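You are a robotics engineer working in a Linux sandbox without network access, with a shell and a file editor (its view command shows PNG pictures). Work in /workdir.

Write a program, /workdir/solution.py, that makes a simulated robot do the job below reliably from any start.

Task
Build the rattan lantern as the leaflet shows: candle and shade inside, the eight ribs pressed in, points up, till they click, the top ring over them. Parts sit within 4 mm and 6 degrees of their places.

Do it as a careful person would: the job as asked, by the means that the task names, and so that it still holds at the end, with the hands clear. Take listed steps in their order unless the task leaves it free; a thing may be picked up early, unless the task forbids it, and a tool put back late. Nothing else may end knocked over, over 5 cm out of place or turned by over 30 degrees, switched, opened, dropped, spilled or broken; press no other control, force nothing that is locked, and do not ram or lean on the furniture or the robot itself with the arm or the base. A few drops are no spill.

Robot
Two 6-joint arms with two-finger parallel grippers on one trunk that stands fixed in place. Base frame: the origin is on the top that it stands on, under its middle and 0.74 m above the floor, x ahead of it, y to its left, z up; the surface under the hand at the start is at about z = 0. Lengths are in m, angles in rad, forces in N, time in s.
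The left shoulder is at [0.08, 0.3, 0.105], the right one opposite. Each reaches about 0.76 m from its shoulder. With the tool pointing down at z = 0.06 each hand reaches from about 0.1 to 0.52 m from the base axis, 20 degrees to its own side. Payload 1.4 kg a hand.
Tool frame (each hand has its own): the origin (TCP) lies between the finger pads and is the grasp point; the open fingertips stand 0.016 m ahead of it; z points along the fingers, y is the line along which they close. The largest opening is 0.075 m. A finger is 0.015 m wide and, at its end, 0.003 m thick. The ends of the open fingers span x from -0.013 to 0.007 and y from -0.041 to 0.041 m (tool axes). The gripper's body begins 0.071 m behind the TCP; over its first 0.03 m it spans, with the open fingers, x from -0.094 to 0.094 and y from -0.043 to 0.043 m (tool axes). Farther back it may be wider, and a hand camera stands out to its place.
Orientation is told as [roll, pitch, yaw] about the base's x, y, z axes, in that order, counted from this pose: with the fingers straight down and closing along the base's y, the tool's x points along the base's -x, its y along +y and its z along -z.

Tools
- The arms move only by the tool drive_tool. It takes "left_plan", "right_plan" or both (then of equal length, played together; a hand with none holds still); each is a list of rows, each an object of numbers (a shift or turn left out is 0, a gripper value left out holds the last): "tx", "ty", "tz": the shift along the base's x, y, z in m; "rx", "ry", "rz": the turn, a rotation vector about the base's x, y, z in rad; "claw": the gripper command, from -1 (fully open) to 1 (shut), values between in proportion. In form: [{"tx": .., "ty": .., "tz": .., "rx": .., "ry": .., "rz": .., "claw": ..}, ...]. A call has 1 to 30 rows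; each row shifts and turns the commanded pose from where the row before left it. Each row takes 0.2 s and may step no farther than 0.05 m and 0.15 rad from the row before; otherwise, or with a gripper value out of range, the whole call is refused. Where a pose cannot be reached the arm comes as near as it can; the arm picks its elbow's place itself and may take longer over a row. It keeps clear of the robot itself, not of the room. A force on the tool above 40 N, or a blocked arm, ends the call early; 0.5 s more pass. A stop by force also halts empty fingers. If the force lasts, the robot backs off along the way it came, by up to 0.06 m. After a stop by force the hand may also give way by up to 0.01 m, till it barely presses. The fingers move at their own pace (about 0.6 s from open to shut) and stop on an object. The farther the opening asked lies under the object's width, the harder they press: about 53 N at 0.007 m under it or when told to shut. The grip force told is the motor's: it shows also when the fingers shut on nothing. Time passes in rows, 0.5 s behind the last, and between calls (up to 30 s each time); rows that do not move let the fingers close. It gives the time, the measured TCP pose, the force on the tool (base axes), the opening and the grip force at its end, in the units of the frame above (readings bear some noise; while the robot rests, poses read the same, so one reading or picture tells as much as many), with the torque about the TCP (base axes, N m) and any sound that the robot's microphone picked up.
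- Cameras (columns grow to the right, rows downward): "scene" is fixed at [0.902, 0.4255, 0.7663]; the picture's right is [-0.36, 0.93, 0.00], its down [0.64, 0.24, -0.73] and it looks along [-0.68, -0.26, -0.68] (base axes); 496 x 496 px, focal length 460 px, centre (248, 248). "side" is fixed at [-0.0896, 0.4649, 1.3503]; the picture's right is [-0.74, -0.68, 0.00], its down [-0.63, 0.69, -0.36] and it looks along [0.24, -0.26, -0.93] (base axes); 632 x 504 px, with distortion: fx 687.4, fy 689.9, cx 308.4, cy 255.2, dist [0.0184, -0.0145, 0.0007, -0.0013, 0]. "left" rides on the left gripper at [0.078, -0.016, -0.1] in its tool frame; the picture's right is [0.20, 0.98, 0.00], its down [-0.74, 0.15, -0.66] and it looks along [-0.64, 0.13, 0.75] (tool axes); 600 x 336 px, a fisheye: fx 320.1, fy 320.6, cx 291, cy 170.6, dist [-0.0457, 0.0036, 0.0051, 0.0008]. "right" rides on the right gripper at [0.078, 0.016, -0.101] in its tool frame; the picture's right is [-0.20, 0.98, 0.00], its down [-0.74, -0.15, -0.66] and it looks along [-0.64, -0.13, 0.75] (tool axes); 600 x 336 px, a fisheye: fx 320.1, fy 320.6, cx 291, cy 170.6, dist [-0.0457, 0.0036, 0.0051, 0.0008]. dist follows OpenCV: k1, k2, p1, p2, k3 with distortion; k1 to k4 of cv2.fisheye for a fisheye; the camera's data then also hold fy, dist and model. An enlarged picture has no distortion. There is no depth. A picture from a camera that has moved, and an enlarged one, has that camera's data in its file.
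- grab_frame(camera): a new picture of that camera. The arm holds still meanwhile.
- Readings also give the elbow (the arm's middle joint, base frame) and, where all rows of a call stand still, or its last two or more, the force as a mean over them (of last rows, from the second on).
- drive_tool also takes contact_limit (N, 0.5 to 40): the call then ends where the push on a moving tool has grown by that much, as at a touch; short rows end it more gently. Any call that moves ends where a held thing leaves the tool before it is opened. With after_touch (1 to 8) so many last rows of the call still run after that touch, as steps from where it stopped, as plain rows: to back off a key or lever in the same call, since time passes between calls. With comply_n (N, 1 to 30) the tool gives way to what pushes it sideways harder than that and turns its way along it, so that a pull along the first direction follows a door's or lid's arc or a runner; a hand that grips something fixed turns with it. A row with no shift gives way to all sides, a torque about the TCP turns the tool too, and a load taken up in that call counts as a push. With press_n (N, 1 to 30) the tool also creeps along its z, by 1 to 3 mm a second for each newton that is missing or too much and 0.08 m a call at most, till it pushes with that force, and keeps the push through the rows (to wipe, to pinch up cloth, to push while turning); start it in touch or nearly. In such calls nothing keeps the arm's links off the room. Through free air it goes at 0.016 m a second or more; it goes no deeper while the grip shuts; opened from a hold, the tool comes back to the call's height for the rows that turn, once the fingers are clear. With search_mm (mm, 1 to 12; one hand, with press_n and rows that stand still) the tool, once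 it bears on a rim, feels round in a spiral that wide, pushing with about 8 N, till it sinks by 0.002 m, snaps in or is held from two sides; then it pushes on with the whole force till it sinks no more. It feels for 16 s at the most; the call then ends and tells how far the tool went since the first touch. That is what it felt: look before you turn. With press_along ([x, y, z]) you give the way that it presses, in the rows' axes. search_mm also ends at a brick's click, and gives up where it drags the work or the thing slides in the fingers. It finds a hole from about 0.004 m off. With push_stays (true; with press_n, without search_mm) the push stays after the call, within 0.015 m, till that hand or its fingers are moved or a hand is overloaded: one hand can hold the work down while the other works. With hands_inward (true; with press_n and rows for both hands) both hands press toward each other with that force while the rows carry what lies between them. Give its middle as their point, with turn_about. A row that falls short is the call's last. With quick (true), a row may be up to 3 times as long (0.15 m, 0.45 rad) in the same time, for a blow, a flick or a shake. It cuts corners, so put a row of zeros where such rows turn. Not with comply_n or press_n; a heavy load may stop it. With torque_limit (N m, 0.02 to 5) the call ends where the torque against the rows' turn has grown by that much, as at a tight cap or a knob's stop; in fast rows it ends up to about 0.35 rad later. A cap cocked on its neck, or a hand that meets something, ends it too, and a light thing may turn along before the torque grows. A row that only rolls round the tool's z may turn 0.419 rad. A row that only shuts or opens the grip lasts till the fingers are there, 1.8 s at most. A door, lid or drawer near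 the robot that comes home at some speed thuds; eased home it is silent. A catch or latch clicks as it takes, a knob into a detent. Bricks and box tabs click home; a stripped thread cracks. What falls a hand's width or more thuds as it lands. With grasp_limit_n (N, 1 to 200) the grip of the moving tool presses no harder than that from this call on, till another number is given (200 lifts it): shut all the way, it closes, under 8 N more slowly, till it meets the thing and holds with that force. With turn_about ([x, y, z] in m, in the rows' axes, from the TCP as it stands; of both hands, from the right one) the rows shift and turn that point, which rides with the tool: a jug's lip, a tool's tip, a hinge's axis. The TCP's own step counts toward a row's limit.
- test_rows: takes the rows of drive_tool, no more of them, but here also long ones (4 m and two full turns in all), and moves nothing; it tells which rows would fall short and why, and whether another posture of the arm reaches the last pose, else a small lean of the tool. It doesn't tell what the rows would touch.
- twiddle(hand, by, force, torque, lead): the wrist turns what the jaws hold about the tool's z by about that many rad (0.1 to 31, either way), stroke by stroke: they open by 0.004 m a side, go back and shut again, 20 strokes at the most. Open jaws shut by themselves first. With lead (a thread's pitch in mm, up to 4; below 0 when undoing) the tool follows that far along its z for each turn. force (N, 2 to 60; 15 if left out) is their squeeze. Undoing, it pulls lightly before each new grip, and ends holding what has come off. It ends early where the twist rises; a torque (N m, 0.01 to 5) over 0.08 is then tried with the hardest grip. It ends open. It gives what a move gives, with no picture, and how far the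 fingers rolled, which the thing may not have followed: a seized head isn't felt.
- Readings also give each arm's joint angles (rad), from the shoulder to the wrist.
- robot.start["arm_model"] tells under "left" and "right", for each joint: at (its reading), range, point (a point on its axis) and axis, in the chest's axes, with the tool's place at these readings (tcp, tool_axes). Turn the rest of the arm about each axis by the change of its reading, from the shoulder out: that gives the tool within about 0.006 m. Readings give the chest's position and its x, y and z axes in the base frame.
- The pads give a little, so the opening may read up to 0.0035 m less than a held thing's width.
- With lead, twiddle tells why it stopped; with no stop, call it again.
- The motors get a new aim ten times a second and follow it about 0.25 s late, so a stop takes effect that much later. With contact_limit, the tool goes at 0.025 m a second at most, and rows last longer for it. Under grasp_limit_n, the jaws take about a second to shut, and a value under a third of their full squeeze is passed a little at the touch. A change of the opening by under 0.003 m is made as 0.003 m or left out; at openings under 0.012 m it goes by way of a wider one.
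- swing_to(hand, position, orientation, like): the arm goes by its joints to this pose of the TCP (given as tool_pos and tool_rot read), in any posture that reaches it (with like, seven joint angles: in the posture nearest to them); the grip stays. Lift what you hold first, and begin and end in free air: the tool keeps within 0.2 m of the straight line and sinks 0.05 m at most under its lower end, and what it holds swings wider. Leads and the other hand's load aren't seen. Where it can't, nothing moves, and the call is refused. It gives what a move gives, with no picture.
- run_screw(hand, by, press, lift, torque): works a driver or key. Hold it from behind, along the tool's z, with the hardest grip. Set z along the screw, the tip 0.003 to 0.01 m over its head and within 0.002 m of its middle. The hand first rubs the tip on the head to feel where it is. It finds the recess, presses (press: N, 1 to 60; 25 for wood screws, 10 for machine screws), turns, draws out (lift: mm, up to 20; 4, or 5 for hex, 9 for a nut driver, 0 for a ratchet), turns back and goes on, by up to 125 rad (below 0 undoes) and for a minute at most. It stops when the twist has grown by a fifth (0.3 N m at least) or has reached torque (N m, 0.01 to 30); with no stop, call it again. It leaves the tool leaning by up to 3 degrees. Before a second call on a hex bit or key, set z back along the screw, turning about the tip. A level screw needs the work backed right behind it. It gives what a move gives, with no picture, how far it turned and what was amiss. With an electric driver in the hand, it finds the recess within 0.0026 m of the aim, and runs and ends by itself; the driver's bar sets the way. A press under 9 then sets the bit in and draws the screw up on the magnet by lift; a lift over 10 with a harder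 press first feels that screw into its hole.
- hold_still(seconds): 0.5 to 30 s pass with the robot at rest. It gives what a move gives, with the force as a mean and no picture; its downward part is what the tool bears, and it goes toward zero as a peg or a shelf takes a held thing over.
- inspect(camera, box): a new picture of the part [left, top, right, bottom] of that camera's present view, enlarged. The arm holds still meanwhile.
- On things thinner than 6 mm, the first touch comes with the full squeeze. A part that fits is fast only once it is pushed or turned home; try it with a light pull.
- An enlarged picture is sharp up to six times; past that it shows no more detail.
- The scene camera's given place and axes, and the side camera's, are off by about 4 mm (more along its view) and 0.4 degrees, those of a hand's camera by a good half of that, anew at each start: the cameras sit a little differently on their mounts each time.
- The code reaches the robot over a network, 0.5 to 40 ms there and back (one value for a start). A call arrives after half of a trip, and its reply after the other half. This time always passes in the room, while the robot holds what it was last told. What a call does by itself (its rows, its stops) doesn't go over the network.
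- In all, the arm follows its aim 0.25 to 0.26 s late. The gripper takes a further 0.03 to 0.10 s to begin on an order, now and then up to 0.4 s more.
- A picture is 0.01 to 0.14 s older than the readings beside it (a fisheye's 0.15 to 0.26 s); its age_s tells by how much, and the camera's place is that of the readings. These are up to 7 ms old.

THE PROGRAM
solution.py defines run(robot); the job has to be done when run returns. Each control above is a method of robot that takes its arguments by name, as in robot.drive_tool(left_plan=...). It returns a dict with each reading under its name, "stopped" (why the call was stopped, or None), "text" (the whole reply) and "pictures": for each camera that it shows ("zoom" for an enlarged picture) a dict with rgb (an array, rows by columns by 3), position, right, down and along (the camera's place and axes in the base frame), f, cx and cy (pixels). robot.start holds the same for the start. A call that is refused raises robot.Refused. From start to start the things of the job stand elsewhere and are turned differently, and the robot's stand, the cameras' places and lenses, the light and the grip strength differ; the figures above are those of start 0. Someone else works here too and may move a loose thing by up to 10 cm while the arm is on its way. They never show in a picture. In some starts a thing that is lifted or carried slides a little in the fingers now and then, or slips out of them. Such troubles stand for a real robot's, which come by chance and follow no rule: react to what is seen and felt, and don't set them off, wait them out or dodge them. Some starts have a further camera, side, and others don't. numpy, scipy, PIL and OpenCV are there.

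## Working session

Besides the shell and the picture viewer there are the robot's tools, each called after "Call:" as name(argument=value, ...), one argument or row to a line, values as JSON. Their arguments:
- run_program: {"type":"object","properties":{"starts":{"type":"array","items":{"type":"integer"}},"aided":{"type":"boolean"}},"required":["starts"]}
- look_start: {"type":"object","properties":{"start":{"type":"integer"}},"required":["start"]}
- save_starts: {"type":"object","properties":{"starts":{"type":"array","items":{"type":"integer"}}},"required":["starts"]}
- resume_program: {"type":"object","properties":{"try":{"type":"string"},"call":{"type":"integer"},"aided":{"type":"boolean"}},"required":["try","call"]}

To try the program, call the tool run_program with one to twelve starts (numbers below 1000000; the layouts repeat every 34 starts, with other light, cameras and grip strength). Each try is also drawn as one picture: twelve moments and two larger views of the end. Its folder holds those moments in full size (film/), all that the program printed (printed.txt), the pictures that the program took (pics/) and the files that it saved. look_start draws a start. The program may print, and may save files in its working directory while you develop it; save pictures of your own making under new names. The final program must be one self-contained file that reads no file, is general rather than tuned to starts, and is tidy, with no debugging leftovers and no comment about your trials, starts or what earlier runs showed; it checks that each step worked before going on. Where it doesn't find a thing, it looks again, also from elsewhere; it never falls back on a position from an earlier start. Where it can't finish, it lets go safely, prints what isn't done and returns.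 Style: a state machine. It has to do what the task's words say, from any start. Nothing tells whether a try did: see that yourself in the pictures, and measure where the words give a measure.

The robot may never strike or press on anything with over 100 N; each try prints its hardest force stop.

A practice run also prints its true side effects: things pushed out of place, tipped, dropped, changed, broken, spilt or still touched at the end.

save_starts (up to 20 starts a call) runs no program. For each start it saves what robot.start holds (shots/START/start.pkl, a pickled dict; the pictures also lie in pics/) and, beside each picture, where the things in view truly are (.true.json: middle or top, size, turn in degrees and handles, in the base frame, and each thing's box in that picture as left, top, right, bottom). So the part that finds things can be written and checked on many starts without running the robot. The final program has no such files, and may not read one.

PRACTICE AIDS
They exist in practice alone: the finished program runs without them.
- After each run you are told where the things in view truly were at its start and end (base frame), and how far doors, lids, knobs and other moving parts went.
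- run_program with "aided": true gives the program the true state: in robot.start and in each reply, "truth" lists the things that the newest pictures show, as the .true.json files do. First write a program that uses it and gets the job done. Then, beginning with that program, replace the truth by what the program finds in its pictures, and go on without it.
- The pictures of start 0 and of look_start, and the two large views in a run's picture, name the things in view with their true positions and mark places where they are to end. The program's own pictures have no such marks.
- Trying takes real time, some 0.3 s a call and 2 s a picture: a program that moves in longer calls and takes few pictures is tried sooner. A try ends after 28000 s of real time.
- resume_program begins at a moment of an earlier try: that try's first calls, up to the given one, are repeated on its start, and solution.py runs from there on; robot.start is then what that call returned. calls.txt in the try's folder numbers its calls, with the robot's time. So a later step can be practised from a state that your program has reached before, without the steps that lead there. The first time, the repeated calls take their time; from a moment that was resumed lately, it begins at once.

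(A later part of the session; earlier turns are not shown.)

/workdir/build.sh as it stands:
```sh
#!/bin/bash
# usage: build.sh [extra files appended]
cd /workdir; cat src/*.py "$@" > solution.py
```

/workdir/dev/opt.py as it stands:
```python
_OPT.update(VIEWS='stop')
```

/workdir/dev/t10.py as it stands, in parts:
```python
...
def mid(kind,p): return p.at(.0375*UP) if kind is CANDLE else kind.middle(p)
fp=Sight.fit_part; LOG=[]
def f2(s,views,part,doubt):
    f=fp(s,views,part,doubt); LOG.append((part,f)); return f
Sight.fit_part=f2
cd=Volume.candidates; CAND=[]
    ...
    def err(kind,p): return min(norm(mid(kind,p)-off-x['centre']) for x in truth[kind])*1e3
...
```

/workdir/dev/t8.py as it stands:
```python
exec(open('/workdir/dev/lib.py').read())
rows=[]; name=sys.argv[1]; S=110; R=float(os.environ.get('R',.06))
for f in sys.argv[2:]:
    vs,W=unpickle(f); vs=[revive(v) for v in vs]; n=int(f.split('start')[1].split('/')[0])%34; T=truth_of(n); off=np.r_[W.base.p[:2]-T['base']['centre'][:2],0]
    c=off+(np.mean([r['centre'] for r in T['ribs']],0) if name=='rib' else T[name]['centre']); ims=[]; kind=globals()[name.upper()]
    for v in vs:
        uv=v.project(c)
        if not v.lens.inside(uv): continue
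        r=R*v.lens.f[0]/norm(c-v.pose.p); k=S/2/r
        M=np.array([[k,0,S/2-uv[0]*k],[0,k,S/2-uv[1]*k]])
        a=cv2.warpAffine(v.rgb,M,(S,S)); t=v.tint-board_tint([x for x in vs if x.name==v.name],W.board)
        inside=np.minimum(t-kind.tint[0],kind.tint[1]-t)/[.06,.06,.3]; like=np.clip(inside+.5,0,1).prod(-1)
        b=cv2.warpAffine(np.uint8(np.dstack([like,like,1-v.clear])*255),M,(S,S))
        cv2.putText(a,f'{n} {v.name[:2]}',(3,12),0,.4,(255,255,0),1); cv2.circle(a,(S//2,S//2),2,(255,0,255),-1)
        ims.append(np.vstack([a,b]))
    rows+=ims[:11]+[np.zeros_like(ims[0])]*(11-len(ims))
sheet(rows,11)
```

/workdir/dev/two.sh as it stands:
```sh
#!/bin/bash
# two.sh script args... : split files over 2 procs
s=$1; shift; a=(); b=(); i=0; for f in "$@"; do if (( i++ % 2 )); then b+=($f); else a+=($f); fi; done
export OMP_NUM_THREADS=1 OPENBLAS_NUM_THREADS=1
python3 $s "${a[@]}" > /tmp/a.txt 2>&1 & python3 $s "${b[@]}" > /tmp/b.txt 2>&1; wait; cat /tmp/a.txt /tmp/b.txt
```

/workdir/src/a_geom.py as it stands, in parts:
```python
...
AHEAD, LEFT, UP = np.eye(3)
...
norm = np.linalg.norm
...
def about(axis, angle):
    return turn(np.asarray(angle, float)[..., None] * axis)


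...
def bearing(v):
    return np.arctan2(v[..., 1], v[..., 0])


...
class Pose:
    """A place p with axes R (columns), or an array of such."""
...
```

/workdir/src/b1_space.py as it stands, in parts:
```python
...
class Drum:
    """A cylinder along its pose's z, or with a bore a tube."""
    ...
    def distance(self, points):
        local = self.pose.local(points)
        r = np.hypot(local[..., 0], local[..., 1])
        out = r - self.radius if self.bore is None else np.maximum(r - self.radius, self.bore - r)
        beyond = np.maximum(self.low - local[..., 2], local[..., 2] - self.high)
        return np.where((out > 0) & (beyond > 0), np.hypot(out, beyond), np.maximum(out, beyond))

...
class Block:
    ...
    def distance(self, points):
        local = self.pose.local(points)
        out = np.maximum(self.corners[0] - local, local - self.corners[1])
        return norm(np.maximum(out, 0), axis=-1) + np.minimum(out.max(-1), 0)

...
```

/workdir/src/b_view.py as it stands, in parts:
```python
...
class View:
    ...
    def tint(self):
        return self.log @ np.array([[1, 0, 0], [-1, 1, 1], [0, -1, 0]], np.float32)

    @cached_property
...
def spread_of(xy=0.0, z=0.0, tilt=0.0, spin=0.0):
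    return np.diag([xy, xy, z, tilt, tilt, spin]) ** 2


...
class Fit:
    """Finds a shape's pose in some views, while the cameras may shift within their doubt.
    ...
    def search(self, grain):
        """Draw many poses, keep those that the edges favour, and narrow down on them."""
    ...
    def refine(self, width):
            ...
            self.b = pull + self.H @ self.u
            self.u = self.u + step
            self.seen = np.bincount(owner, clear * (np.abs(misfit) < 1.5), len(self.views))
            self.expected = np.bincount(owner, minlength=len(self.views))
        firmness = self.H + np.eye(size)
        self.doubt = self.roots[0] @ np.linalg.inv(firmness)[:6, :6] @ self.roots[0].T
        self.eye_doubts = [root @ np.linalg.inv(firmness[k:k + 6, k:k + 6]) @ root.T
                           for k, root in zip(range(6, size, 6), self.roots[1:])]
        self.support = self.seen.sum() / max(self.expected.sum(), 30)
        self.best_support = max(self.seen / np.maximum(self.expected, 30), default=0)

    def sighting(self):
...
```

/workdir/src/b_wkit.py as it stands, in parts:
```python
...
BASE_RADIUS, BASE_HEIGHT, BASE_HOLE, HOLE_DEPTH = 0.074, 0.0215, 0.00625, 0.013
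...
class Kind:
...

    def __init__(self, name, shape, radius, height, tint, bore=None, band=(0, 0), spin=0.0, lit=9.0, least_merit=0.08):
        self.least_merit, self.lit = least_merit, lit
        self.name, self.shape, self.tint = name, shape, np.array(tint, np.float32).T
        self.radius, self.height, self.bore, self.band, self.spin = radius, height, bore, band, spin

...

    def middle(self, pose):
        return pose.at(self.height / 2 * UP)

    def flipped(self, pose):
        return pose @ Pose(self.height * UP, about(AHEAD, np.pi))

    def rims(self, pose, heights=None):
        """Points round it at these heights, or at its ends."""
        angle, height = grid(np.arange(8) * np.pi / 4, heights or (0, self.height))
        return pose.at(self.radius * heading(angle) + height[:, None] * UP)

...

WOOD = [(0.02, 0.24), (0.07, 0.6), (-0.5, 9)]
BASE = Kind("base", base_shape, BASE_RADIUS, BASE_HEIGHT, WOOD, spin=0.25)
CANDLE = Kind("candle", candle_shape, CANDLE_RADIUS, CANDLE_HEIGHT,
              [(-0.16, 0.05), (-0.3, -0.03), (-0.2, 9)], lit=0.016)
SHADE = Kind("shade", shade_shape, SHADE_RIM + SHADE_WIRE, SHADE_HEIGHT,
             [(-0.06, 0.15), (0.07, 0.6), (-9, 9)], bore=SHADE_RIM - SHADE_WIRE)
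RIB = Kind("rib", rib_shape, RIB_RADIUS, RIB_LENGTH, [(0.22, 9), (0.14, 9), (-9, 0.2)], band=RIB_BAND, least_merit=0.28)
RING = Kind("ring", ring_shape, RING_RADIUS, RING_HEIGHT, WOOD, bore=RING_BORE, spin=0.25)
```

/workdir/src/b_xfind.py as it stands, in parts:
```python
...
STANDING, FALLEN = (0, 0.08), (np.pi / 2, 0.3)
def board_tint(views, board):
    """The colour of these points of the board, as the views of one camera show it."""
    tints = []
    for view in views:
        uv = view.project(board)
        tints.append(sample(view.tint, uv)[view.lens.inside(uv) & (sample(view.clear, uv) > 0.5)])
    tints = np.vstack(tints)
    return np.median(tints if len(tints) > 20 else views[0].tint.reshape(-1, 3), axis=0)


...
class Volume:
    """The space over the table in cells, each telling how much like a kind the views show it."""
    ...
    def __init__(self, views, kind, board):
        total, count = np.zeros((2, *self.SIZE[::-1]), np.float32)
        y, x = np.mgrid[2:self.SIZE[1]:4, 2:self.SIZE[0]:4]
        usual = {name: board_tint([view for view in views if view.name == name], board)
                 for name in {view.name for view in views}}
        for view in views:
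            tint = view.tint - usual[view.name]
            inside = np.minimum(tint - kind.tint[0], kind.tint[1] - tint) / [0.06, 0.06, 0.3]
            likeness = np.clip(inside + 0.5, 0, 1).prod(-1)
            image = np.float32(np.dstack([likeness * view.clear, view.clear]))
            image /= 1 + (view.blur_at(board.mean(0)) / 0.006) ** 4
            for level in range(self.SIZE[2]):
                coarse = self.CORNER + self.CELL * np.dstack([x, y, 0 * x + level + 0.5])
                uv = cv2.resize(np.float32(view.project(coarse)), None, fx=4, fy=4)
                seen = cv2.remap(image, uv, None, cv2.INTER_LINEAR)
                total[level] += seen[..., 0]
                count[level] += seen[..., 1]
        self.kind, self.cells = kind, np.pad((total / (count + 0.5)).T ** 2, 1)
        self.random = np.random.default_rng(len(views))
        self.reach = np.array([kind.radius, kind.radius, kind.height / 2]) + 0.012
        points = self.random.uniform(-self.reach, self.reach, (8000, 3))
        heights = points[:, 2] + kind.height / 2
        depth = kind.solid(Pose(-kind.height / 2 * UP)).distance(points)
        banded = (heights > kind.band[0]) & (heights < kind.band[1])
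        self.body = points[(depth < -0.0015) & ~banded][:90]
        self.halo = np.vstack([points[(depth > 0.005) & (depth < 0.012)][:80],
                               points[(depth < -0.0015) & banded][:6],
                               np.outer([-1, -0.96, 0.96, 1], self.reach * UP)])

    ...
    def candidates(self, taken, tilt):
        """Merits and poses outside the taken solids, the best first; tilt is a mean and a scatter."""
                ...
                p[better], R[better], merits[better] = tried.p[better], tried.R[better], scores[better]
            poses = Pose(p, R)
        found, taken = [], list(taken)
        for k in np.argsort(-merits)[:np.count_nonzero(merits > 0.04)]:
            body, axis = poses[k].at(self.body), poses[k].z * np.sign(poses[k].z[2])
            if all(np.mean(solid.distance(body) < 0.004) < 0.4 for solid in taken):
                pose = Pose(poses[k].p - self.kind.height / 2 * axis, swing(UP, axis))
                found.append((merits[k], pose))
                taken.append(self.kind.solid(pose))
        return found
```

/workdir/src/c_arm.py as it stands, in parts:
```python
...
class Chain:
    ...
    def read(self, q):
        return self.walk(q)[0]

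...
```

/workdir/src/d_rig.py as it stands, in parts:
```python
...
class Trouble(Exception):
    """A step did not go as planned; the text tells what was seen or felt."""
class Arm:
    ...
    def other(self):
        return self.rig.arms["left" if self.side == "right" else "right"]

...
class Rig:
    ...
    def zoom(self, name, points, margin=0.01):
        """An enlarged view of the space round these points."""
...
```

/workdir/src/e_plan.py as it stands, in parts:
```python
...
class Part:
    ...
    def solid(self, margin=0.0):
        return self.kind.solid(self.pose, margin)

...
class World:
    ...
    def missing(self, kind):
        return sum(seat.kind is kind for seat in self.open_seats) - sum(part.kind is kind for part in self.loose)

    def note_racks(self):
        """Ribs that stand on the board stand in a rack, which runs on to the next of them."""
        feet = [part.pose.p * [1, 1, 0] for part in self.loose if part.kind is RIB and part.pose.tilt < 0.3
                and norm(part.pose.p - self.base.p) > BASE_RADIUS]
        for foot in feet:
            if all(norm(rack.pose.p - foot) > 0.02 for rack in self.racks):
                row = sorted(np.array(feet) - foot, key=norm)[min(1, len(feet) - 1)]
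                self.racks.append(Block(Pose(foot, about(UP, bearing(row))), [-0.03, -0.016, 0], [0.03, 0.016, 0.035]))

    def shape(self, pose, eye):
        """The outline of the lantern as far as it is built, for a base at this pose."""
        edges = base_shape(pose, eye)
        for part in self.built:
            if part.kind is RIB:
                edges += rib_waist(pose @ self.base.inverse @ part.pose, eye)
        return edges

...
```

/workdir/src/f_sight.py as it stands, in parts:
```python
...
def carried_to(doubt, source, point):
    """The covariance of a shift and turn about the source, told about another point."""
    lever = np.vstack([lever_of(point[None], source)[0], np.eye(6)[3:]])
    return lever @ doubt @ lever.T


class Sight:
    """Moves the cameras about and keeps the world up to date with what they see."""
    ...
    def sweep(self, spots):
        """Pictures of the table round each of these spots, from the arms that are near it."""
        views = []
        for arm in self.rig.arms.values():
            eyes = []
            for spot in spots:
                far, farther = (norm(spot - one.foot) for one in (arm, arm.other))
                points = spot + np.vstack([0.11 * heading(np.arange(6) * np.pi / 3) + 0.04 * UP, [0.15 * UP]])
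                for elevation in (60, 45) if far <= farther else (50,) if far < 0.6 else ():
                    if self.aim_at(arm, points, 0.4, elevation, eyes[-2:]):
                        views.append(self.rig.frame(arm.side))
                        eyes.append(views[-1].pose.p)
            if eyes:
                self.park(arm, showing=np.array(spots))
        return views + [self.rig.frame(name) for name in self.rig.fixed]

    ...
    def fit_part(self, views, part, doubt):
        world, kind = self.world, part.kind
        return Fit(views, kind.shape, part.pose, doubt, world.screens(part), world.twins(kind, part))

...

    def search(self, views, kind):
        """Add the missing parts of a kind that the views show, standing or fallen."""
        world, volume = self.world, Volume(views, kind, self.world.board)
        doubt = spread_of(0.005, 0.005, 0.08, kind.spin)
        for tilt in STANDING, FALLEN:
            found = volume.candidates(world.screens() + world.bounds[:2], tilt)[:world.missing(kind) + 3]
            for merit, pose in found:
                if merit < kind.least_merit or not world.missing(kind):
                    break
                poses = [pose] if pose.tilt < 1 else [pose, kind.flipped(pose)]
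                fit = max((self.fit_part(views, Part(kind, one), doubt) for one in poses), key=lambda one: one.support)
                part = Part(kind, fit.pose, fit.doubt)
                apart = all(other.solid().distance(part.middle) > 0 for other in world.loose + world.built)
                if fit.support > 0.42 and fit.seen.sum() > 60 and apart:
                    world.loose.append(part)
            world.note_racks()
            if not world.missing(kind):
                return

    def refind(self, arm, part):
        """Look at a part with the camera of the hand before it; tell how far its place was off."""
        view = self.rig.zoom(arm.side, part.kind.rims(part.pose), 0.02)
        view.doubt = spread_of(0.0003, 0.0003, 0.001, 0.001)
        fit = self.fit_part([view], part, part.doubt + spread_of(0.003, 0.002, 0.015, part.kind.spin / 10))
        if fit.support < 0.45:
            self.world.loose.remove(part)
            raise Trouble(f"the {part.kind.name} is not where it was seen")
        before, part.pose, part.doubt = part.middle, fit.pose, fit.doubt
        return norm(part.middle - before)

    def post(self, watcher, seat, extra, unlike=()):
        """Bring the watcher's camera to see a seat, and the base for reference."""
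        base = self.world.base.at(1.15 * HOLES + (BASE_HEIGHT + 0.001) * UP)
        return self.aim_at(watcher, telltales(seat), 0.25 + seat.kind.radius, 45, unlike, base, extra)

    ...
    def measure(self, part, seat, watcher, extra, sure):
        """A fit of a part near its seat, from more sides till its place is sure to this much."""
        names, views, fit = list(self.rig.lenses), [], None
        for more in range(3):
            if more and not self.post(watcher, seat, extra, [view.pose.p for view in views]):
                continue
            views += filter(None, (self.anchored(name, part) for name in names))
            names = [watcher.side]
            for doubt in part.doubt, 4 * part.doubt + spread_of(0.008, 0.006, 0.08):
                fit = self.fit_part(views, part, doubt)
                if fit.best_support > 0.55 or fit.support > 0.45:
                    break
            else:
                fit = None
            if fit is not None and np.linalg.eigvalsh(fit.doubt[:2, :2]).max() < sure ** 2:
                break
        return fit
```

View /workdir/v/a.png

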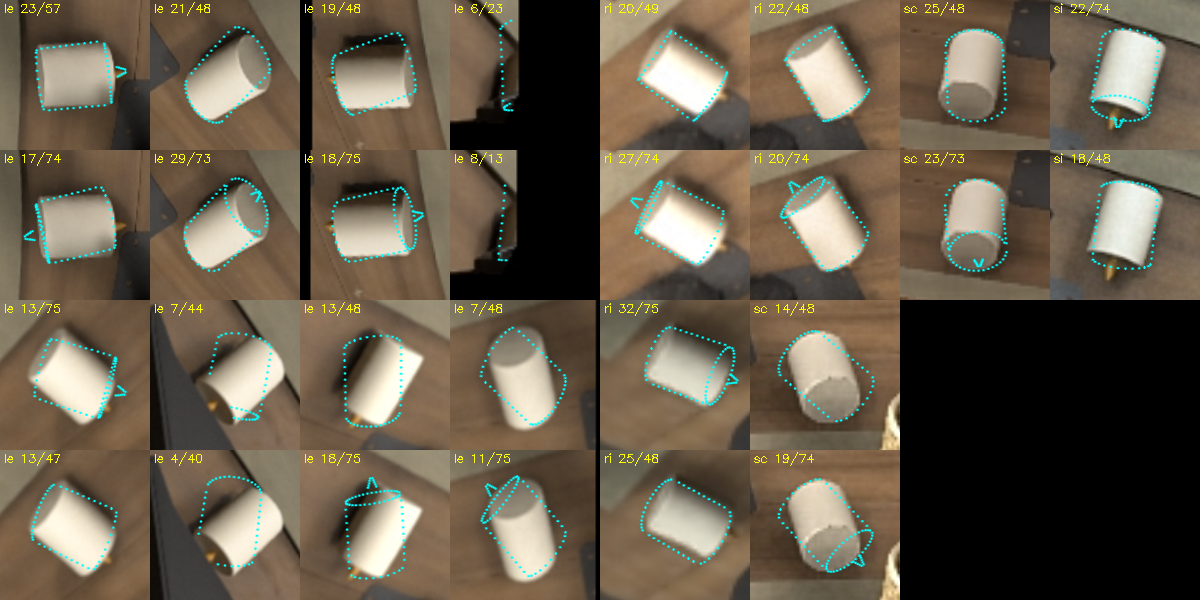

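```bash
cd /workdir && python3 - <<'E'
s=open('src/f_sight.py').read()
a=s.index("    def search(self, views, kind):"); b=s.index("    def refind")
s=s[:a]+'''    def search(self, views, kind):
        """Add the missing parts of a kind that the views show, standing or fallen."""
        world, volume = self.world, Volume(views, kind, self.world.board)
        for tilt in STANDING, FALLEN:
            found = volume.candidates(world.screens() + world.bounds[:2], tilt)[:world.missing(kind) + 2]
            guesses = [Part(kind, pose) for merit, pose in found if merit > 0.6 * found[0][0]]
            fits = [self.try_guess(views, guess, guesses) for guess in guesses]
            for fit in sorted(fits, key=lambda one: -one.proof):
                part = Part(kind, fit.pose, fit.doubt)
                apart = all(other.solid().distance(part.middle) > 0 for other in world.loose + world.built)
                if fit.proof > 0.5 and apart and world.missing(kind):
                    world.loose.append(part)
            world.note_racks()
            if not world.missing(kind):
                return

    def try_guess(self, views, guess, guesses):
        """The best fit near a guess, which the other guesses may hide; if fallen, either way round."""
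        world, kind, fits = self.world, guess.kind, []
        twins = world.twins(kind) + [other.solid(0.002) for other in guesses if other is not guess]
        screens = world.screens() + world.racks_under([guess])
        spread = spread_of(0.005, 0.005, 0.08, max(kind.spin, 0.008 / kind.height * (guess.pose.tilt > 1)))
        for pose in [guess.pose] + [kind.flipped(guess.pose)] * int(guess.pose.tilt > 1):
            fits.append(Fit(views, kind.shape, pose, carried_to(spread, guess.middle, pose.p), screens, twins))
        return max(fits, key=lambda fit: fit.proof)

'''+s[b:]
open('src/f_sight.py','w').write(s)
s=open('src/e_plan.py').read()
a=s.index("    def note_racks(self):"); b=s.index("    def shape(self")
s=s[:a]+'''    def racks_under(self, parts):
        """Ribs that stand on the board stand in a rack, which runs on to the next of them."""
        feet = np.array([part.pose.p * [1, 1, 0] for part in parts if part.kind is RIB and part.pose.tilt < 0.3
                         and norm(part.pose.p - self.base.p) > BASE_RADIUS])
        rows = [sorted(feet - foot, key=norm)[:2][-1] for foot in feet]
        return [Block(Pose(foot, about(UP, bearing(row))), [-0.03, -0.016, 0], [0.03, 0.016, 0.035])
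                for foot, row in zip(feet, rows)]

    def note_racks(self):
        self.racks += [new for new in self.racks_under(self.loose)
                       if all(norm(rack.pose.p - new.pose.p) > 0.02 for rack in self.racks)]

'''+s[b:]
open('src/e_plan.py','w').write(s)
s=open('src/b_view.py').read()
s=s.replace('''        self.best_support = max(self.seen / np.maximum(self.expected, 30), default=0)
''','''        self.supports = np.sort(self.seen / np.maximum(self.expected, 30))[::-1]

    @property
    def proof(self):
        """The share of the outline that shows in the three best views."""
        return self.supports[:3].sum() / 3
''')
open('src/b_view.py','w').write(s)
s=open('src/f_sight.py').read()
s=s.replace("fit.best_support > 0.55","fit.supports[:1].sum() > 0.55")
open('src/f_sight.py','w').write(s)
s=open('dev/t10.py').read()
s=s.replace('''fp=Sight.fit_part; LOG=[]
def f2(s,views,part,doubt):
    f=fp(s,views,part,doubt); LOG.append((part,f)); return f
Sight.fit_part=f2''','''fp=Sight.try_guess; LOG=[]
def f2(s,views,part,g):
    f=fp(s,views,part,g); LOG.append((part,f)); return f
Sight.try_guess=f2''').replace("f.support","f.proof")
open('dev/t10.py','w').write(s)
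E
dev/two.sh dev/t10.py runs/01[67]*/views*
```

```text
016_start0 12 candle 1 e2 t1 s0.76/0.25 m0.42/0.27 | shade 1 e1 t0 s0.78/0.00 m0.23/0.12 | rib 8 e5 t2 s0.73/0.54 m0.25/0.27 | ring 1 e1 t0 s0.72/0.12 m0.30/0.22 22s
017_start1 12 candle 1 e1 t91 s0.35/0.13 m0.44/0.36 | shade 1 e1 t0 s0.81/0.12 m0.25/0.18 | rib 8 e5 t2 s0.73/0.00 m0.49/0.11 | ring 1 e1 t0 s0.72/0.12 m0.38/0.25 24s
017_start15 12 candle 1 e2 t1 s0.88/0.00 m0.55/0.21 | shade 1 e3 t1 s0.76/0.17 m0.21/0.17 | rib 8 e9 t2 s0.66/0.00 m0.35/0.23 | ring 1 e1 t0 s0.74/0.00 m0.42/0.24 19s
017_start19 12 candle 1 e0 t1 s0.86/0.00 m0.56/0.22 | shade 1 e2 t1 s0.68/0.56 m0.20/0.16 | rib 8 e2 t7 s0.68/0.00 m0.39/0.25 | ring 1 e1 t1 s0.69/0.14 m0.32/0.20 23s
017_start29 12 candle 1 e4 t13 s0.77/0.15 m0.53/0.33 | shade 1 e1 t0 s0.80/0.00 m0.21/0.12 | rib 8 e4 t8 s0.61/0.00 m0.32/0.26 | ring 1 e1 t0 s0.66/0.17 m0.35/0.22 22s
017_start30 12 candle 1 e3 t1 s0.78/0.00 m0.61/0.14 | shade 1 e5 t11 s0.72/0.33 m0.16/0.16 | rib 8 e71 t89 s0.62/0.66 m0.28/0.17 | ring 1 e4 t1 s0.65/0.56 m0.30/0.27 28s
016_start0 12 candle 1 e1 t0 s0.77/0.00 m0.61/0.20 | shade 1 e0 t0 s0.74/0.00 m0.28/0.15 | rib 8 e6 t3 s0.70/0.00 m0.45/0.20 | ring 1 e2 t0 s0.76/0.00 m0.50/0.22 18s
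017_start12 12 candle 1 e0 t0 s0.86/0.00 m0.65/0.25 | shade 1 e1 t0 s0.76/0.00 m0.26/0.15 | rib 8 e4 t2 s0.66/0.30 m0.32/0.28 | ring 1 e1 t0 s0.79/0.18 m0.36/0.23 21s
017_start18 12 candle 1 e0 t1 s0.80/0.00 m0.58/0.31 | shade 0 e-1 t0 s0.27/0.36 m0.25/0.24 | rib 8 e4 t3 s0.59/0.00 m0.38/0.28 | ring 1 e4 t1 s0.69/0.00 m0.40/0.27 23s
017_start28 12 candle 1 e2 t1 s0.90/0.00 m0.58/0.25 | shade 1 e2 t0 s0.50/0.00 m0.26/0.14 | rib 8 e7 t9 s0.57/0.00 m0.42/0.25 | ring 1 e2 t1 s0.75/0.00 m0.32/0.19 20s
017_start3 12 candle 1 e1 t0 s0.89/0.00 m0.55/0.32 | shade 1 e2 t7 s0.78/0.29 m0.23/0.16 | rib 8 e38 t41 s0.49/0.59 m0.46/0.34 | ring 1 e1 t1 s0.74/0.08 m0.34/0.21 27s
017_start8 12 candle 1 e5 t90 s0.32/0.40 m0.38/0.30 | shade 1 e2 t2 s0.77/0.27 m0.27/0.17 | rib 8 e5 t1 s0.60/0.00 m0.25/0.18 | ring 1 e0 t0 s0.72/0.21 m0.35/0.27 24s
```

```bash
cd /workdir && V=1 K=rib dev/two.sh dev/t10.py runs/017_start{3,30}/views*; V=1 K=shade dev/two.sh dev/t10.py runs/017_start{18,28,30,19}/views*; R=.09 python3 dev/t8.py shade runs/017_start{18,28,30,19}/views*
```

```text
[(5, 0.56), (6, 0.54), (3, 0.51), (5, 0.5), (5, 0.5), (5, 0.49), (4, 0.49), (3, 0.46), (15, 0.35), (48, 0.34), (19, 0.31), (61, 0.29), (24, 0.26), (32, 0.25)]
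[(2, 0.63), (1, 0.8), (2, 0.9), (2, 0.82), (3, 0.81), (5, 0.49), (4, 0.69), (3, 0.68), (14, 0.37), (45, 0.33), (43, 0.49), (38, 0.59), (77, 0.36)]
017_start3 12 rib 8 e38 t41 s0.49/0.59 m0.46/0.34 14s
[(7, 0.5), (7, 0.44), (9, 0.42), (9, 0.41), (3, 0.38), (8, 0.37), (7, 0.31), (6, 0.28), (15, 0.16), (30, 0.12), (50, 0.11), (21, 0.11), (33, 0.1), (18, 0.1)]
[(8, 0.87), (10, 0.66), (10, 0.75), (8, 0.7), (6, 0.84), (7, 0.62), (6, 0.7), (109, 0.34), (71, 0.66), (51, 0.59)]
017_start30 12 rib 8 e71 t89 s0.62/0.66 m0.28/0.17 13s
[(6, 0.25), (25, 0.2), (14, 0.19), (101, 0.19), (86, 0.18), (79, 0.18), (90, 0.18), (27, 0.17), (86, 0.16), (61, 0.15), (79, 0.15), (49, 0.15), (79, 0.15), (103, 0.15)]
[(4, 0.27), (25, 0.33), (3, 0.39), (44, 0.21), (14, 0.28), (106, 0.28)]
017_start18 12 shade 0 e-1 t0 s0.27/0.33 m0.25/0.24 8s
[(255, 0.16), (9, 0.15), (406, 0.15), (24, 0.13), (416, 0.13), (18, 0.13), (444, 0.12), (433, 0.12), (238, 0.11), (278, 0.11), (212, 0.11), (225, 0.11), (455, 0.11), (341, 0.1)]
[(245, 0.17), (5, 0.73), (410, 0.17)]
017_start30 12 shade 1 e5 t11 s0.73/0.17 m0.15/0.16 4s
[(3, 0.29), (11, 0.17), (24, 0.17), (15, 0.16), (65, 0.13), (44, 0.13), (174, 0.13), (57, 0.12), (84, 0.12), (49, 0.11), (166, 0.11), (307, 0.11), (37, 0.11), (74, 0.11)]
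[(3, 0.73), (5, 0.79)]
017_start28 12 shade 1 e5 t1 s0.73/0.00 m0.29/0.17 4s
[(7, 0.2), (15, 0.19), (26, 0.16), (24, 0.16), (354, 0.15), (74, 0.15), (53, 0.15), (63, 0.15), (48, 0.14), (223, 0.14), (235, 0.14), (71, 0.14), (371, 0.14), (35, 0.13)]
[(2, 0.52), (6, 0.54), (26, 0.07)]
017_start19 12 shade 1 e6 t1 s0.52/0.07 m0.20/0.19 3s
```

View /workdir/v/a.png

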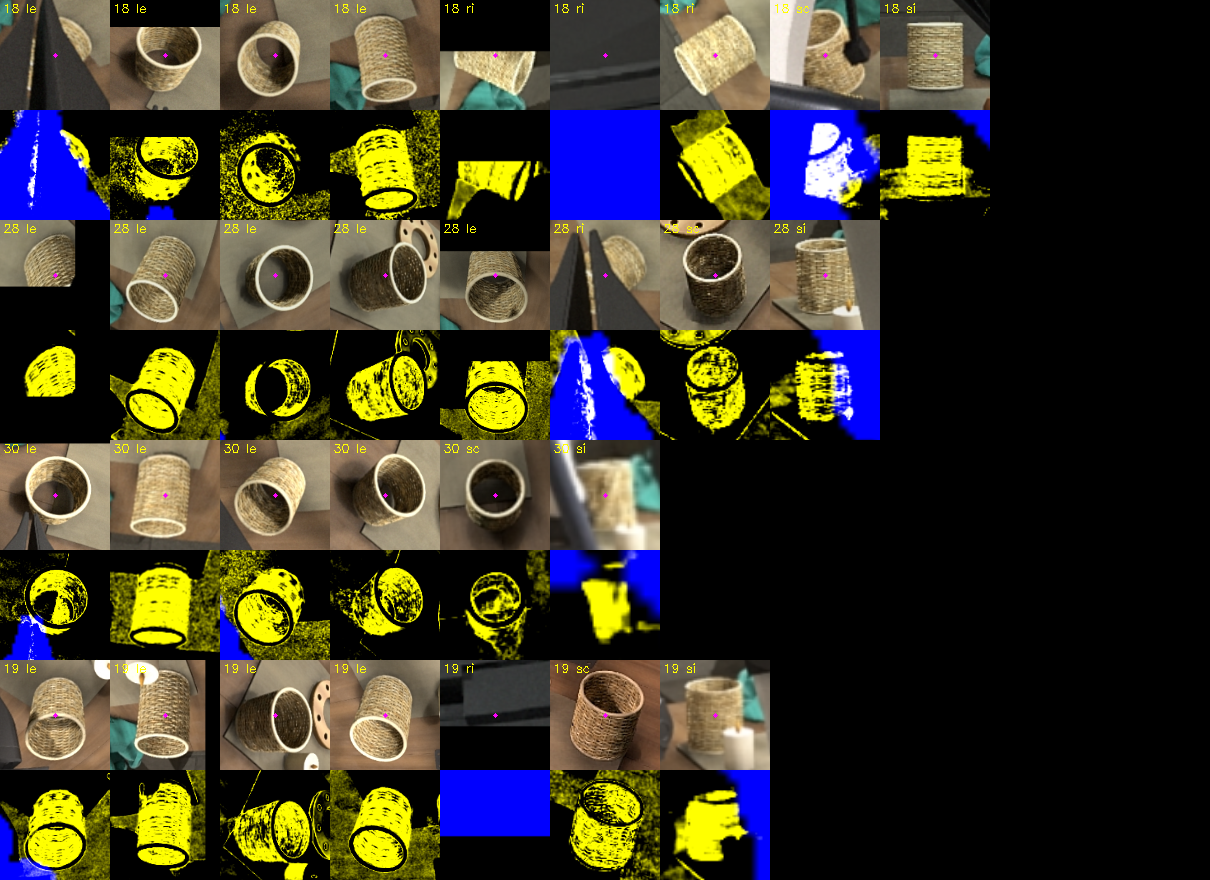

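```bash
cd /workdir && python3 - <<'E'
s=open('src/f_sight.py').read()
s=s.replace("if merit > 0.6 * found[0][0]]","if merit > 0.5 * found[0][0]]")
s=s.replace("self.try_guess(views, guess, guesses) for","self.try_guess(views, guess, guesses[:world.missing(kind) - 1]) for")
open('src/f_sight.py','w').write(s)
s=open('src/b_view.py').read()
s=s.replace('''        return self.log @ np.array([[1, 0, 0], [-1, 1, 1], [0, -1, 0]], np.float32)
''','''        red, green, blue = cv2.split(self.log)
        detail = np.abs(green - cv2.GaussianBlur(green, (0, 0), 1.5))
        return np.dstack([red - green, green - blue, green, np.log(cv2.GaussianBlur(detail, (0, 0), 2.5) + 0.002)])
''')
open('src/b_view.py','w').write(s)
s=open('src/b_xfind.py').read()
s=s.replace("/ [0.06, 0.06, 0.3]","/ [0.06, 0.06, 0.3, 0.5]").replace("views[0].tint.reshape(-1, 3)","views[0].tint.reshape(-1, 4)")
open('src/b_xfind.py','w').write(s)
s=open('src/b_wkit.py').read()
s=s.replace("WOOD = [(0.02, 0.24), (0.07, 0.6), (-0.5, 9)]","WOOD = [(0.02, 0.24), (0.07, 0.6), (-0.5, 9), (-9, 9)]").replace("(-0.2, 9)], lit","(-0.2, 9), (-9, 9)], lit").replace("[(-0.06, 0.15), (0.07, 0.6), (-9, 9)]","[(-0.08, 0.2), (0.0, 0.6), (-9, 9), (0.6, 9)]").replace("(-9, 0.2)], band","(-9, 0.2), (-9, 9)], band")
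open('src/b_wkit.py','w').write(s)
s=open('dev/t8.py').read()
s=s.replace("[.06,.06,.3]","[.06,.06,.3,.5]"); open('dev/t8.py','w').write(s)
s=open('dev/t10.py').read()
s=s.replace("fs=[(err(kind,f.pose),f.proof)","fs=[(err(kind,f.pose),getattr(f,os.environ.get('P','proof')))").replace("e<10]","e<12]").replace("e>=10]","e>=12]"); open('dev/t10.py','w').write(s)
E
P=support dev/two.sh dev/t10.py runs/01[67]*/views*;  R=.09 python3 dev/t8.py shade runs/017_start{18,28,30,19}/views*
```

```text
016_start0 12 candle 1 e2 t1 s0.62/0.33 m0.42/0.27 | shade 1 e0 t0 s0.63/0.11 m0.20/0.13 | rib 8 e4 t2 s0.62/0.50 m0.25/0.27 | ring 1 e2 t0 s0.50/0.07 m0.30/0.23 24s
017_start1 12 candle 1 e1 t91 s0.26/0.49 m0.44/0.36 | shade 1 e1 t0 s0.76/0.00 m0.26/0.19 | rib 8 e5 t2 s0.67/0.00 m0.49/0.11 | ring 1 e1 t0 s0.62/0.09 m0.36/0.26 23s
017_start15 12 candle 1 e2 t1 s0.77/0.00 m0.55/0.21 | shade 1 e3 t1 s0.65/0.00 m0.23/0.17 | rib 8 e7 t1 s0.63/0.00 m0.35/0.23 | ring 1 e1 t0 s0.64/0.10 m0.40/0.24 21s
017_start19 12 candle 1 e0 t1 s0.76/0.00 m0.56/0.22 | shade 1 e0 t1 s0.71/0.12 m0.18/0.14 | rib 8 e2 t7 s0.62/0.00 m0.39/0.25 | ring 1 e1 t0 s0.63/0.06 m0.33/0.22 23s
017_start29 12 candle 1 e4 t13 s0.67/0.38 m0.53/0.33 | shade 1 e1 t0 s0.68/0.17 m0.18/0.11 | rib 8 e5 t9 s0.57/0.40 m0.32/0.26 | ring 1 e1 t0 s0.59/0.08 m0.35/0.22 23s
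017_start30 12 candle 1 e3 t1 s0.70/0.00 m0.61/0.14 | shade 0 e-1 t0 s0.15/0.18 m0.14/0.17 | rib 8 e10 t2 s0.56/0.00 m0.28/0.16 | ring 1 e4 t0 s0.59/0.44 m0.32/0.25 20s
016_start0 12 candle 1 e1 t0 s0.71/0.00 m0.61/0.20 | shade 1 e1 t0 s0.67/0.11 m0.29/0.15 | rib 8 e6 t2 s0.70/0.00 m0.45/0.20 | ring 1 e2 t0 s0.66/0.00 m0.50/0.33 22s
017_start12 12 candle 1 e0 t0 s0.74/0.00 m0.65/0.25 | shade 1 e1 t0 s0.71/0.12 m0.23/0.12 | rib 8 e4 t2 s0.59/0.39 m0.32/0.28 | ring 1 e2 t0 s0.68/0.09 m0.37/0.23 23s
017_start18 12 candle 1 e0 t1 s0.69/0.33 m0.58/0.31 | shade 1 e3 t9 s0.65/0.11 m0.19/0.17 | rib 8 e4 t3 s0.57/0.00 m0.38/0.28 | ring 1 e2 t0 s0.65/0.15 m0.38/0.25 23s
017_start28 12 candle 1 e2 t1 s0.81/0.00 m0.58/0.25 | shade 1 e1 t0 s0.65/0.16 m0.18/0.13 | rib 8 e27 t9 s0.58/0.50 m0.42/0.25 | ring 1 e2 t1 s0.61/0.11 m0.33/0.20 25s
017_start3 12 candle 1 e1 t0 s0.77/0.15 m0.55/0.32 | shade 1 e2 t8 s0.61/0.12 m0.18/0.14 | rib 8 e4 t3 s0.60/0.64 m0.46/0.34 | ring 1 e1 t0 s0.67/0.13 m0.34/0.20 26s
017_start8 12 candle 1 e2 t91 s0.25/0.24 m0.38/0.30 | shade 1 e2 t1 s0.72/0.13 m0.09/0.10 | rib 8 e6 t1 s0.55/0.00 m0.25/0.18 | ring 1 e0 t0 s0.62/0.04 m0.36/0.27 17s
```

View /workdir/v/a.png

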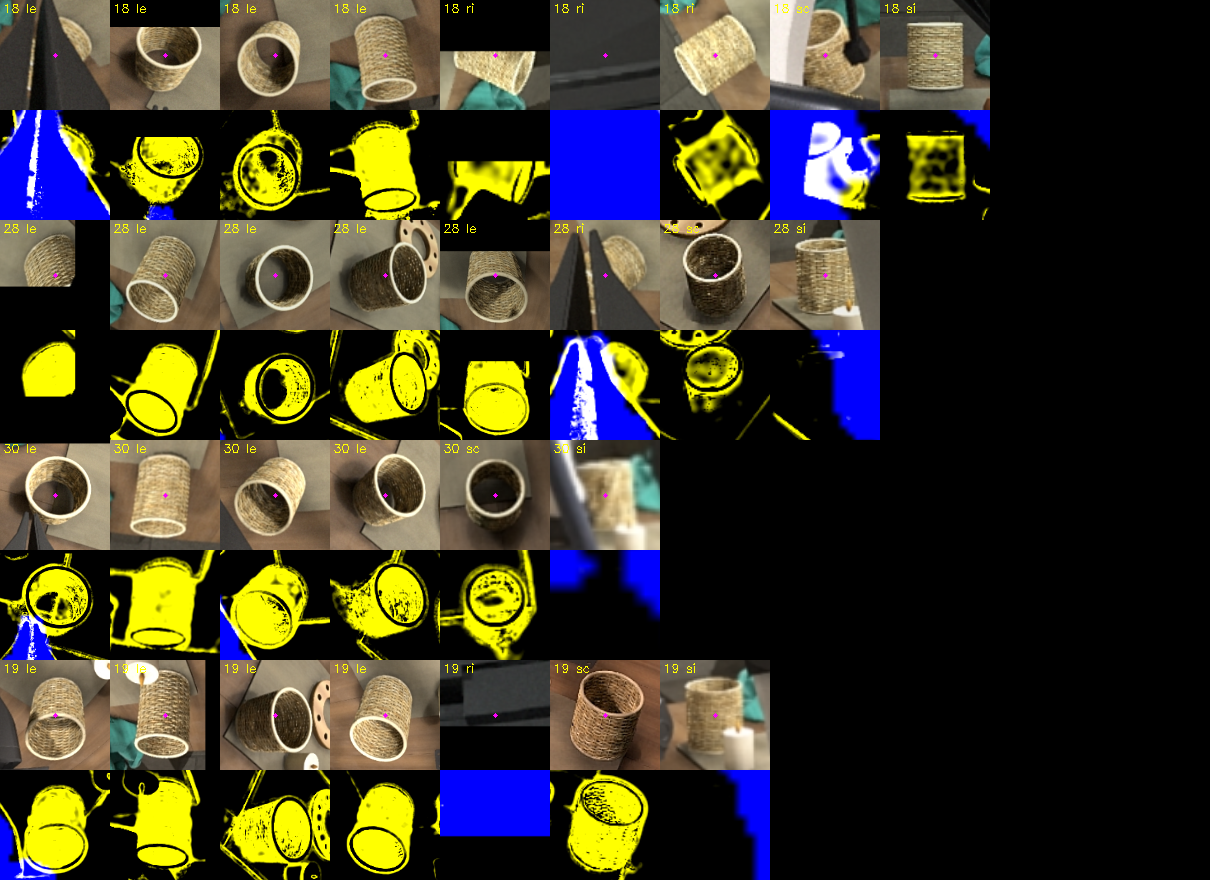

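```bash
cd /workdir && python3 - <<'E'
s=open('src/b_view.py').read()
s=s.replace('''        red, green, blue = cv2.split(self.log)
        detail = np.abs(green - cv2.GaussianBlur(green, (0, 0), 1.5))
        return np.dstack([red - green, green - blue, green, np.log(cv2.GaussianBlur(detail, (0, 0), 2.5) + 0.002)])
''','''        red, green, blue = cv2.split(self.log)
        return np.dstack([red - green, green - blue, green])
''')
open('src/b_view.py','w').write(s)
s=open('src/b_xfind.py').read()
s=s.replace("/ [0.06, 0.06, 0.3, 0.5]","/ [0.06, 0.06, 0.3]").replace("views[0].tint.reshape(-1, 4)","views[0].tint.reshape(-1, 3)")
s=s.replace("depth = kind.solid(Pose(-kind.height / 2 * UP)).distance(points)","depth = kind.bulk(Pose(-kind.height / 2 * UP)).distance(points)")
s=s.replace("taken.append(self.kind.solid(pose))","taken.append(self.kind.bulk(pose))")
open('src/b_xfind.py','w').write(s)
s=open('src/b_wkit.py').read()
s=s.replace("WOOD = [(0.02, 0.24), (0.07, 0.6), (-0.5, 9), (-9, 9)]","WOOD = [(0.02, 0.24), (0.07, 0.6), (-0.5, 9)]").replace("(-0.2, 9), (-9, 9)], lit","(-0.2, 9)], lit").replace("[(-0.08, 0.2), (0.0, 0.6), (-9, 9), (0.6, 9)]","[(-0.06, 0.16), (0.07, 0.6), (-9, 9)]").replace("(-9, 0.2), (-9, 9)], band","(-9, 0.2)], band")
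s=s.replace('''    def middle(self, pose):
''','''    def bulk(self, pose):
        """What it fills as seen from most sides: a deep tube looks solid."""
        return Drum(pose, self.radius, 0, self.height, self.bore if self.height < self.radius else None)

    def middle(self, pose):
''').replace(", least_merit=0.08):\n        self.least_merit, self.lit = least_merit, lit\n","):\n        self.lit = lit\n").replace(", least_merit=0.28","")
open('src/b_wkit.py','w').write(s)
s=open('dev/t8.py').read()
s=s.replace("[.06,.06,.3,.5]","[.06,.06,.3]"); open('dev/t8.py','w').write(s)
s=open('src/f_sight.py').read()
a=s.index("            found = volume.candidates(world"); b=s.index("            world.note_racks()")
s=s[:a]+'''            wanted = world.missing(kind)
            found = volume.candidates(world.screens() + world.bounds[:2], tilt)[:wanted + 3]
            merits = [merit for merit, _ in found if merit > 0.5 * found[0][0]]
            guesses = [Part(kind, pose) for _, pose in found[:len(merits)]]
            fits = [self.try_guess(views, guess, guesses[:wanted - 1]) for guess in guesses]
            for fit, _ in sorted(zip(fits, merits), key=lambda pair: -pair[0].proof * pair[1]):
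                part = Part(kind, fit.pose, fit.doubt)
                apart = all(other.solid().distance(part.middle) > 0 for other in world.loose + world.built)
                if fit.proof > 0.5 and fit.support > 0.4 and apart and world.missing(kind):
                    world.loose.append(part)
'''+s[b:]
open('src/f_sight.py','w').write(s)
E
K="shade rib" P=support dev/two.sh dev/t10.py runs/01[67]*/views*; NOSIDE=1 dev/two.sh dev/t10.py runs/01[67]*/views*
```

```text
016_start0 12 shade 1 e1 t0 s0.65/0.13 m0.30/0.18 | rib 8 e4 t2 s0.62/0.50 m0.25/0.27 10s
017_start1 12 shade 1 e1 t0 s0.73/0.22 m0.38/0.25 | rib 8 e5 t2 s0.67/0.00 m0.49/0.11 8s
017_start15 12 shade 1 e2 t1 s0.65/0.21 m0.34/0.19 | rib 8 e7 t1 s0.63/0.00 m0.35/0.23 8s
017_start19 12 shade 1 e1 t1 s0.69/0.24 m0.33/0.22 | rib 8 e3 t7 s0.59/0.00 m0.38/0.24 9s
017_start29 12 shade 1 e1 t0 s0.69/0.25 m0.30/0.22 | rib 8 e5 t9 s0.57/0.40 m0.32/0.26 9s
017_start30 12 shade 1 e5 t11 s0.59/0.16 m0.25/0.24 | rib 8 e10 t2 s0.56/0.00 m0.28/0.16 8s
016_start0 12 shade 1 e1 t0 s0.65/0.14 m0.31/0.24 | rib 8 e6 t2 s0.70/0.00 m0.45/0.20 9s
017_start12 12 shade 1 e1 t0 s0.72/0.18 m0.34/0.19 | rib 8 e4 t2 s0.59/0.65 m0.32/0.28 9s
017_start18 12 shade 1 e4 t9 s0.62/0.23 m0.00/0.32 | rib 8 e4 t3 s0.57/0.00 m0.38/0.28 9s
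017_start28 12 shade 1 e3 t0 s0.67/0.18 m0.34/0.19 | rib 8 e7 t9 s0.58/0.50 m0.42/0.25 10s
017_start3 12 shade 1 e2 t8 s0.61/0.00 m0.38/0.17 | rib 8 e4 t3 s0.60/0.64 m0.46/0.34 8s
017_start8 12 shade 1 e2 t1 s0.71/0.00 m0.42/0.19 | rib 8 e6 t1 s0.55/0.00 m0.25/0.18 7s
016_start0 11 candle 1 e3 t3 s0.67/0.25 m0.37/0.26 | shade 1 e0 t0 s0.75/0.48 m0.23/0.28 | rib 8 e29 t2 s0.69/0.73 m0.23/0.33 | ring 1 e3 t1 s0.69/0.09 m0.29/0.29 14s
017_start1 11 candle 1 e1 t91 s0.92/0.30 m0.00/0.72 | shade 1 e2 t0 s0.84/0.17 m0.35/0.23 | rib 8 e4 t1 s0.73/0.00 m0.50/0.21 | ring 1 e1 t0 s0.70/0.09 m0.36/0.29 15s
017_start15 11 candle 1 e2 t1 s0.89/0.00 m0.56/0.23 | shade 1 e2 t1 s0.81/0.30 m0.31/0.21 | rib 8 e9 t2 s0.56/0.00 m0.37/0.22 | ring 1 e1 t0 s0.74/0.10 m0.41/0.30 13s
017_start19 11 candle 1 e1 t1 s0.85/0.20 m0.54/0.31 | shade 1 e1 t1 s0.75/0.48 m0.31/0.23 | rib 8 e4 t6 s0.67/0.43 m0.42/0.27 | ring 1 e1 t1 s0.67/0.06 m0.27/0.30 14s
017_start29 11 candle 1 e3 t13 s0.71/0.18 m0.56/0.31 | shade 1 e1 t0 s0.78/0.25 m0.30/0.18 | rib 8 e8 t8 s0.60/0.33 m0.41/0.25 | ring 1 e1 t0 s0.68/0.14 m0.37/0.30 13s
017_start30 11 candle 1 e3 t1 s0.75/0.00 m0.57/0.23 | shade 1 e5 t11 s0.73/0.19 m0.23/0.24 | rib 8 e12 t2 s0.55/0.62 m0.34/0.14 | ring 1 e3 t0 s0.65/0.10 m0.33/0.22 12s
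016_start0 11 candle 1 e2 t0 s0.76/0.00 m0.58/0.23 | shade 1 e1 t1 s0.71/0.29 m0.28/0.20 | rib 8 e5 t2 s0.60/0.00 m0.44/0.21 | ring 1 e2 t0 s0.73/0.10 m0.48/0.25 12s
017_start12 11 candle 1 e2 t1 s0.90/0.24 m0.60/0.30 | shade 1 e2 t0 s0.75/0.22 m0.30/0.19 | rib 8 e39 t3 s0.58/0.82 m0.31/0.32 | ring 1 e2 t1 s0.74/0.15 m0.33/0.28 14s
017_start18 11 candle 1 e0 t1 s0.79/0.11 m0.55/0.33 | shade 1 e2 t9 s0.70/0.28 m0.28/0.24 | rib 8 e4 t2 s0.55/0.00 m0.38/0.29 | ring 1 e3 t1 s0.76/0.13 m0.37/0.23 13s
017_start28 11 candle 1 e3 t1 s0.90/0.00 m0.62/0.30 | shade 1 e3 t1 s0.78/0.30 m0.32/0.19 | rib 8 e11 t10 s0.66/0.63 m0.46/0.39 | ring 1 e2 t1 s0.78/0.13 m0.32/0.25 13s
017_start3 11 candle 1 e1 t0 s0.88/0.18 m0.59/0.31 | shade 1 e3 t8 s0.71/0.28 m0.36/0.19 | rib 8 e4 t3 s0.34/0.30 m0.52/0.40 | ring 1 e2 t0 s0.75/0.11 m0.33/0.21 12s
017_start8 11 candle 1 e1 t93 s0.33/0.00 m0.54/0.44 | shade 1 e1 t1 s0.77/0.18 m0.34/0.21 | rib 8 e9 t1 s0.44/0.37 m0.27/0.20 | ring 1 e1 t0 s0.69/0.11 m0.42/0.33 15s
```

```bash
cd /workdir && python3 - <<'E'
s=open('src/f_sight.py').read()
s=s.replace("for elevation in (60, 45) if far <= farther else (50,) if far < 0.6 else ():","for elevation in (65, 50, 45) if far <= farther else (50,) if far < 0.6 else ():")
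a=s.index("    def refind"); b=s.index("    def post(")
s=s[:a]+'''    def refind(self, arm, part):
        """Look at a part with the camera of the hand before it; tell how far its place was off."""
        view = self.rig.zoom(arm.side, part.kind.rims(part.pose), 0.025)
        doubt = part.doubt + carried_to(view.doubt, view.pose.p, part.pose.p)
        view.doubt = spread_of(0.0003, 0.0003, 0.001, 0.001)
        fits = [self.fit_part([view], part, doubt + carried_to(extra, part.middle, part.pose.p))
                for extra in (spread_of(0.002, 0.002, 0.015, 0.02), spread_of(0.008, 0.003, 0.04, 0.1))]
        fit = fits[int(fits[1].support > fits[0].support + 0.08)]
        if fit.support < 0.5:
            self.world.loose.remove(part)
            raise Trouble(f"the {part.kind.name} is not where it was seen")
        before, part.pose, part.doubt = part.middle, fit.pose, fit.doubt
        return norm(part.middle - before)

'''+s[b:]
open('src/f_sight.py','w').write(s)
E
echo "_OPT.update(VIEWS=True)" > dev/opt.py; ./build.sh dev/hook.py
```

```text
(no output)
```

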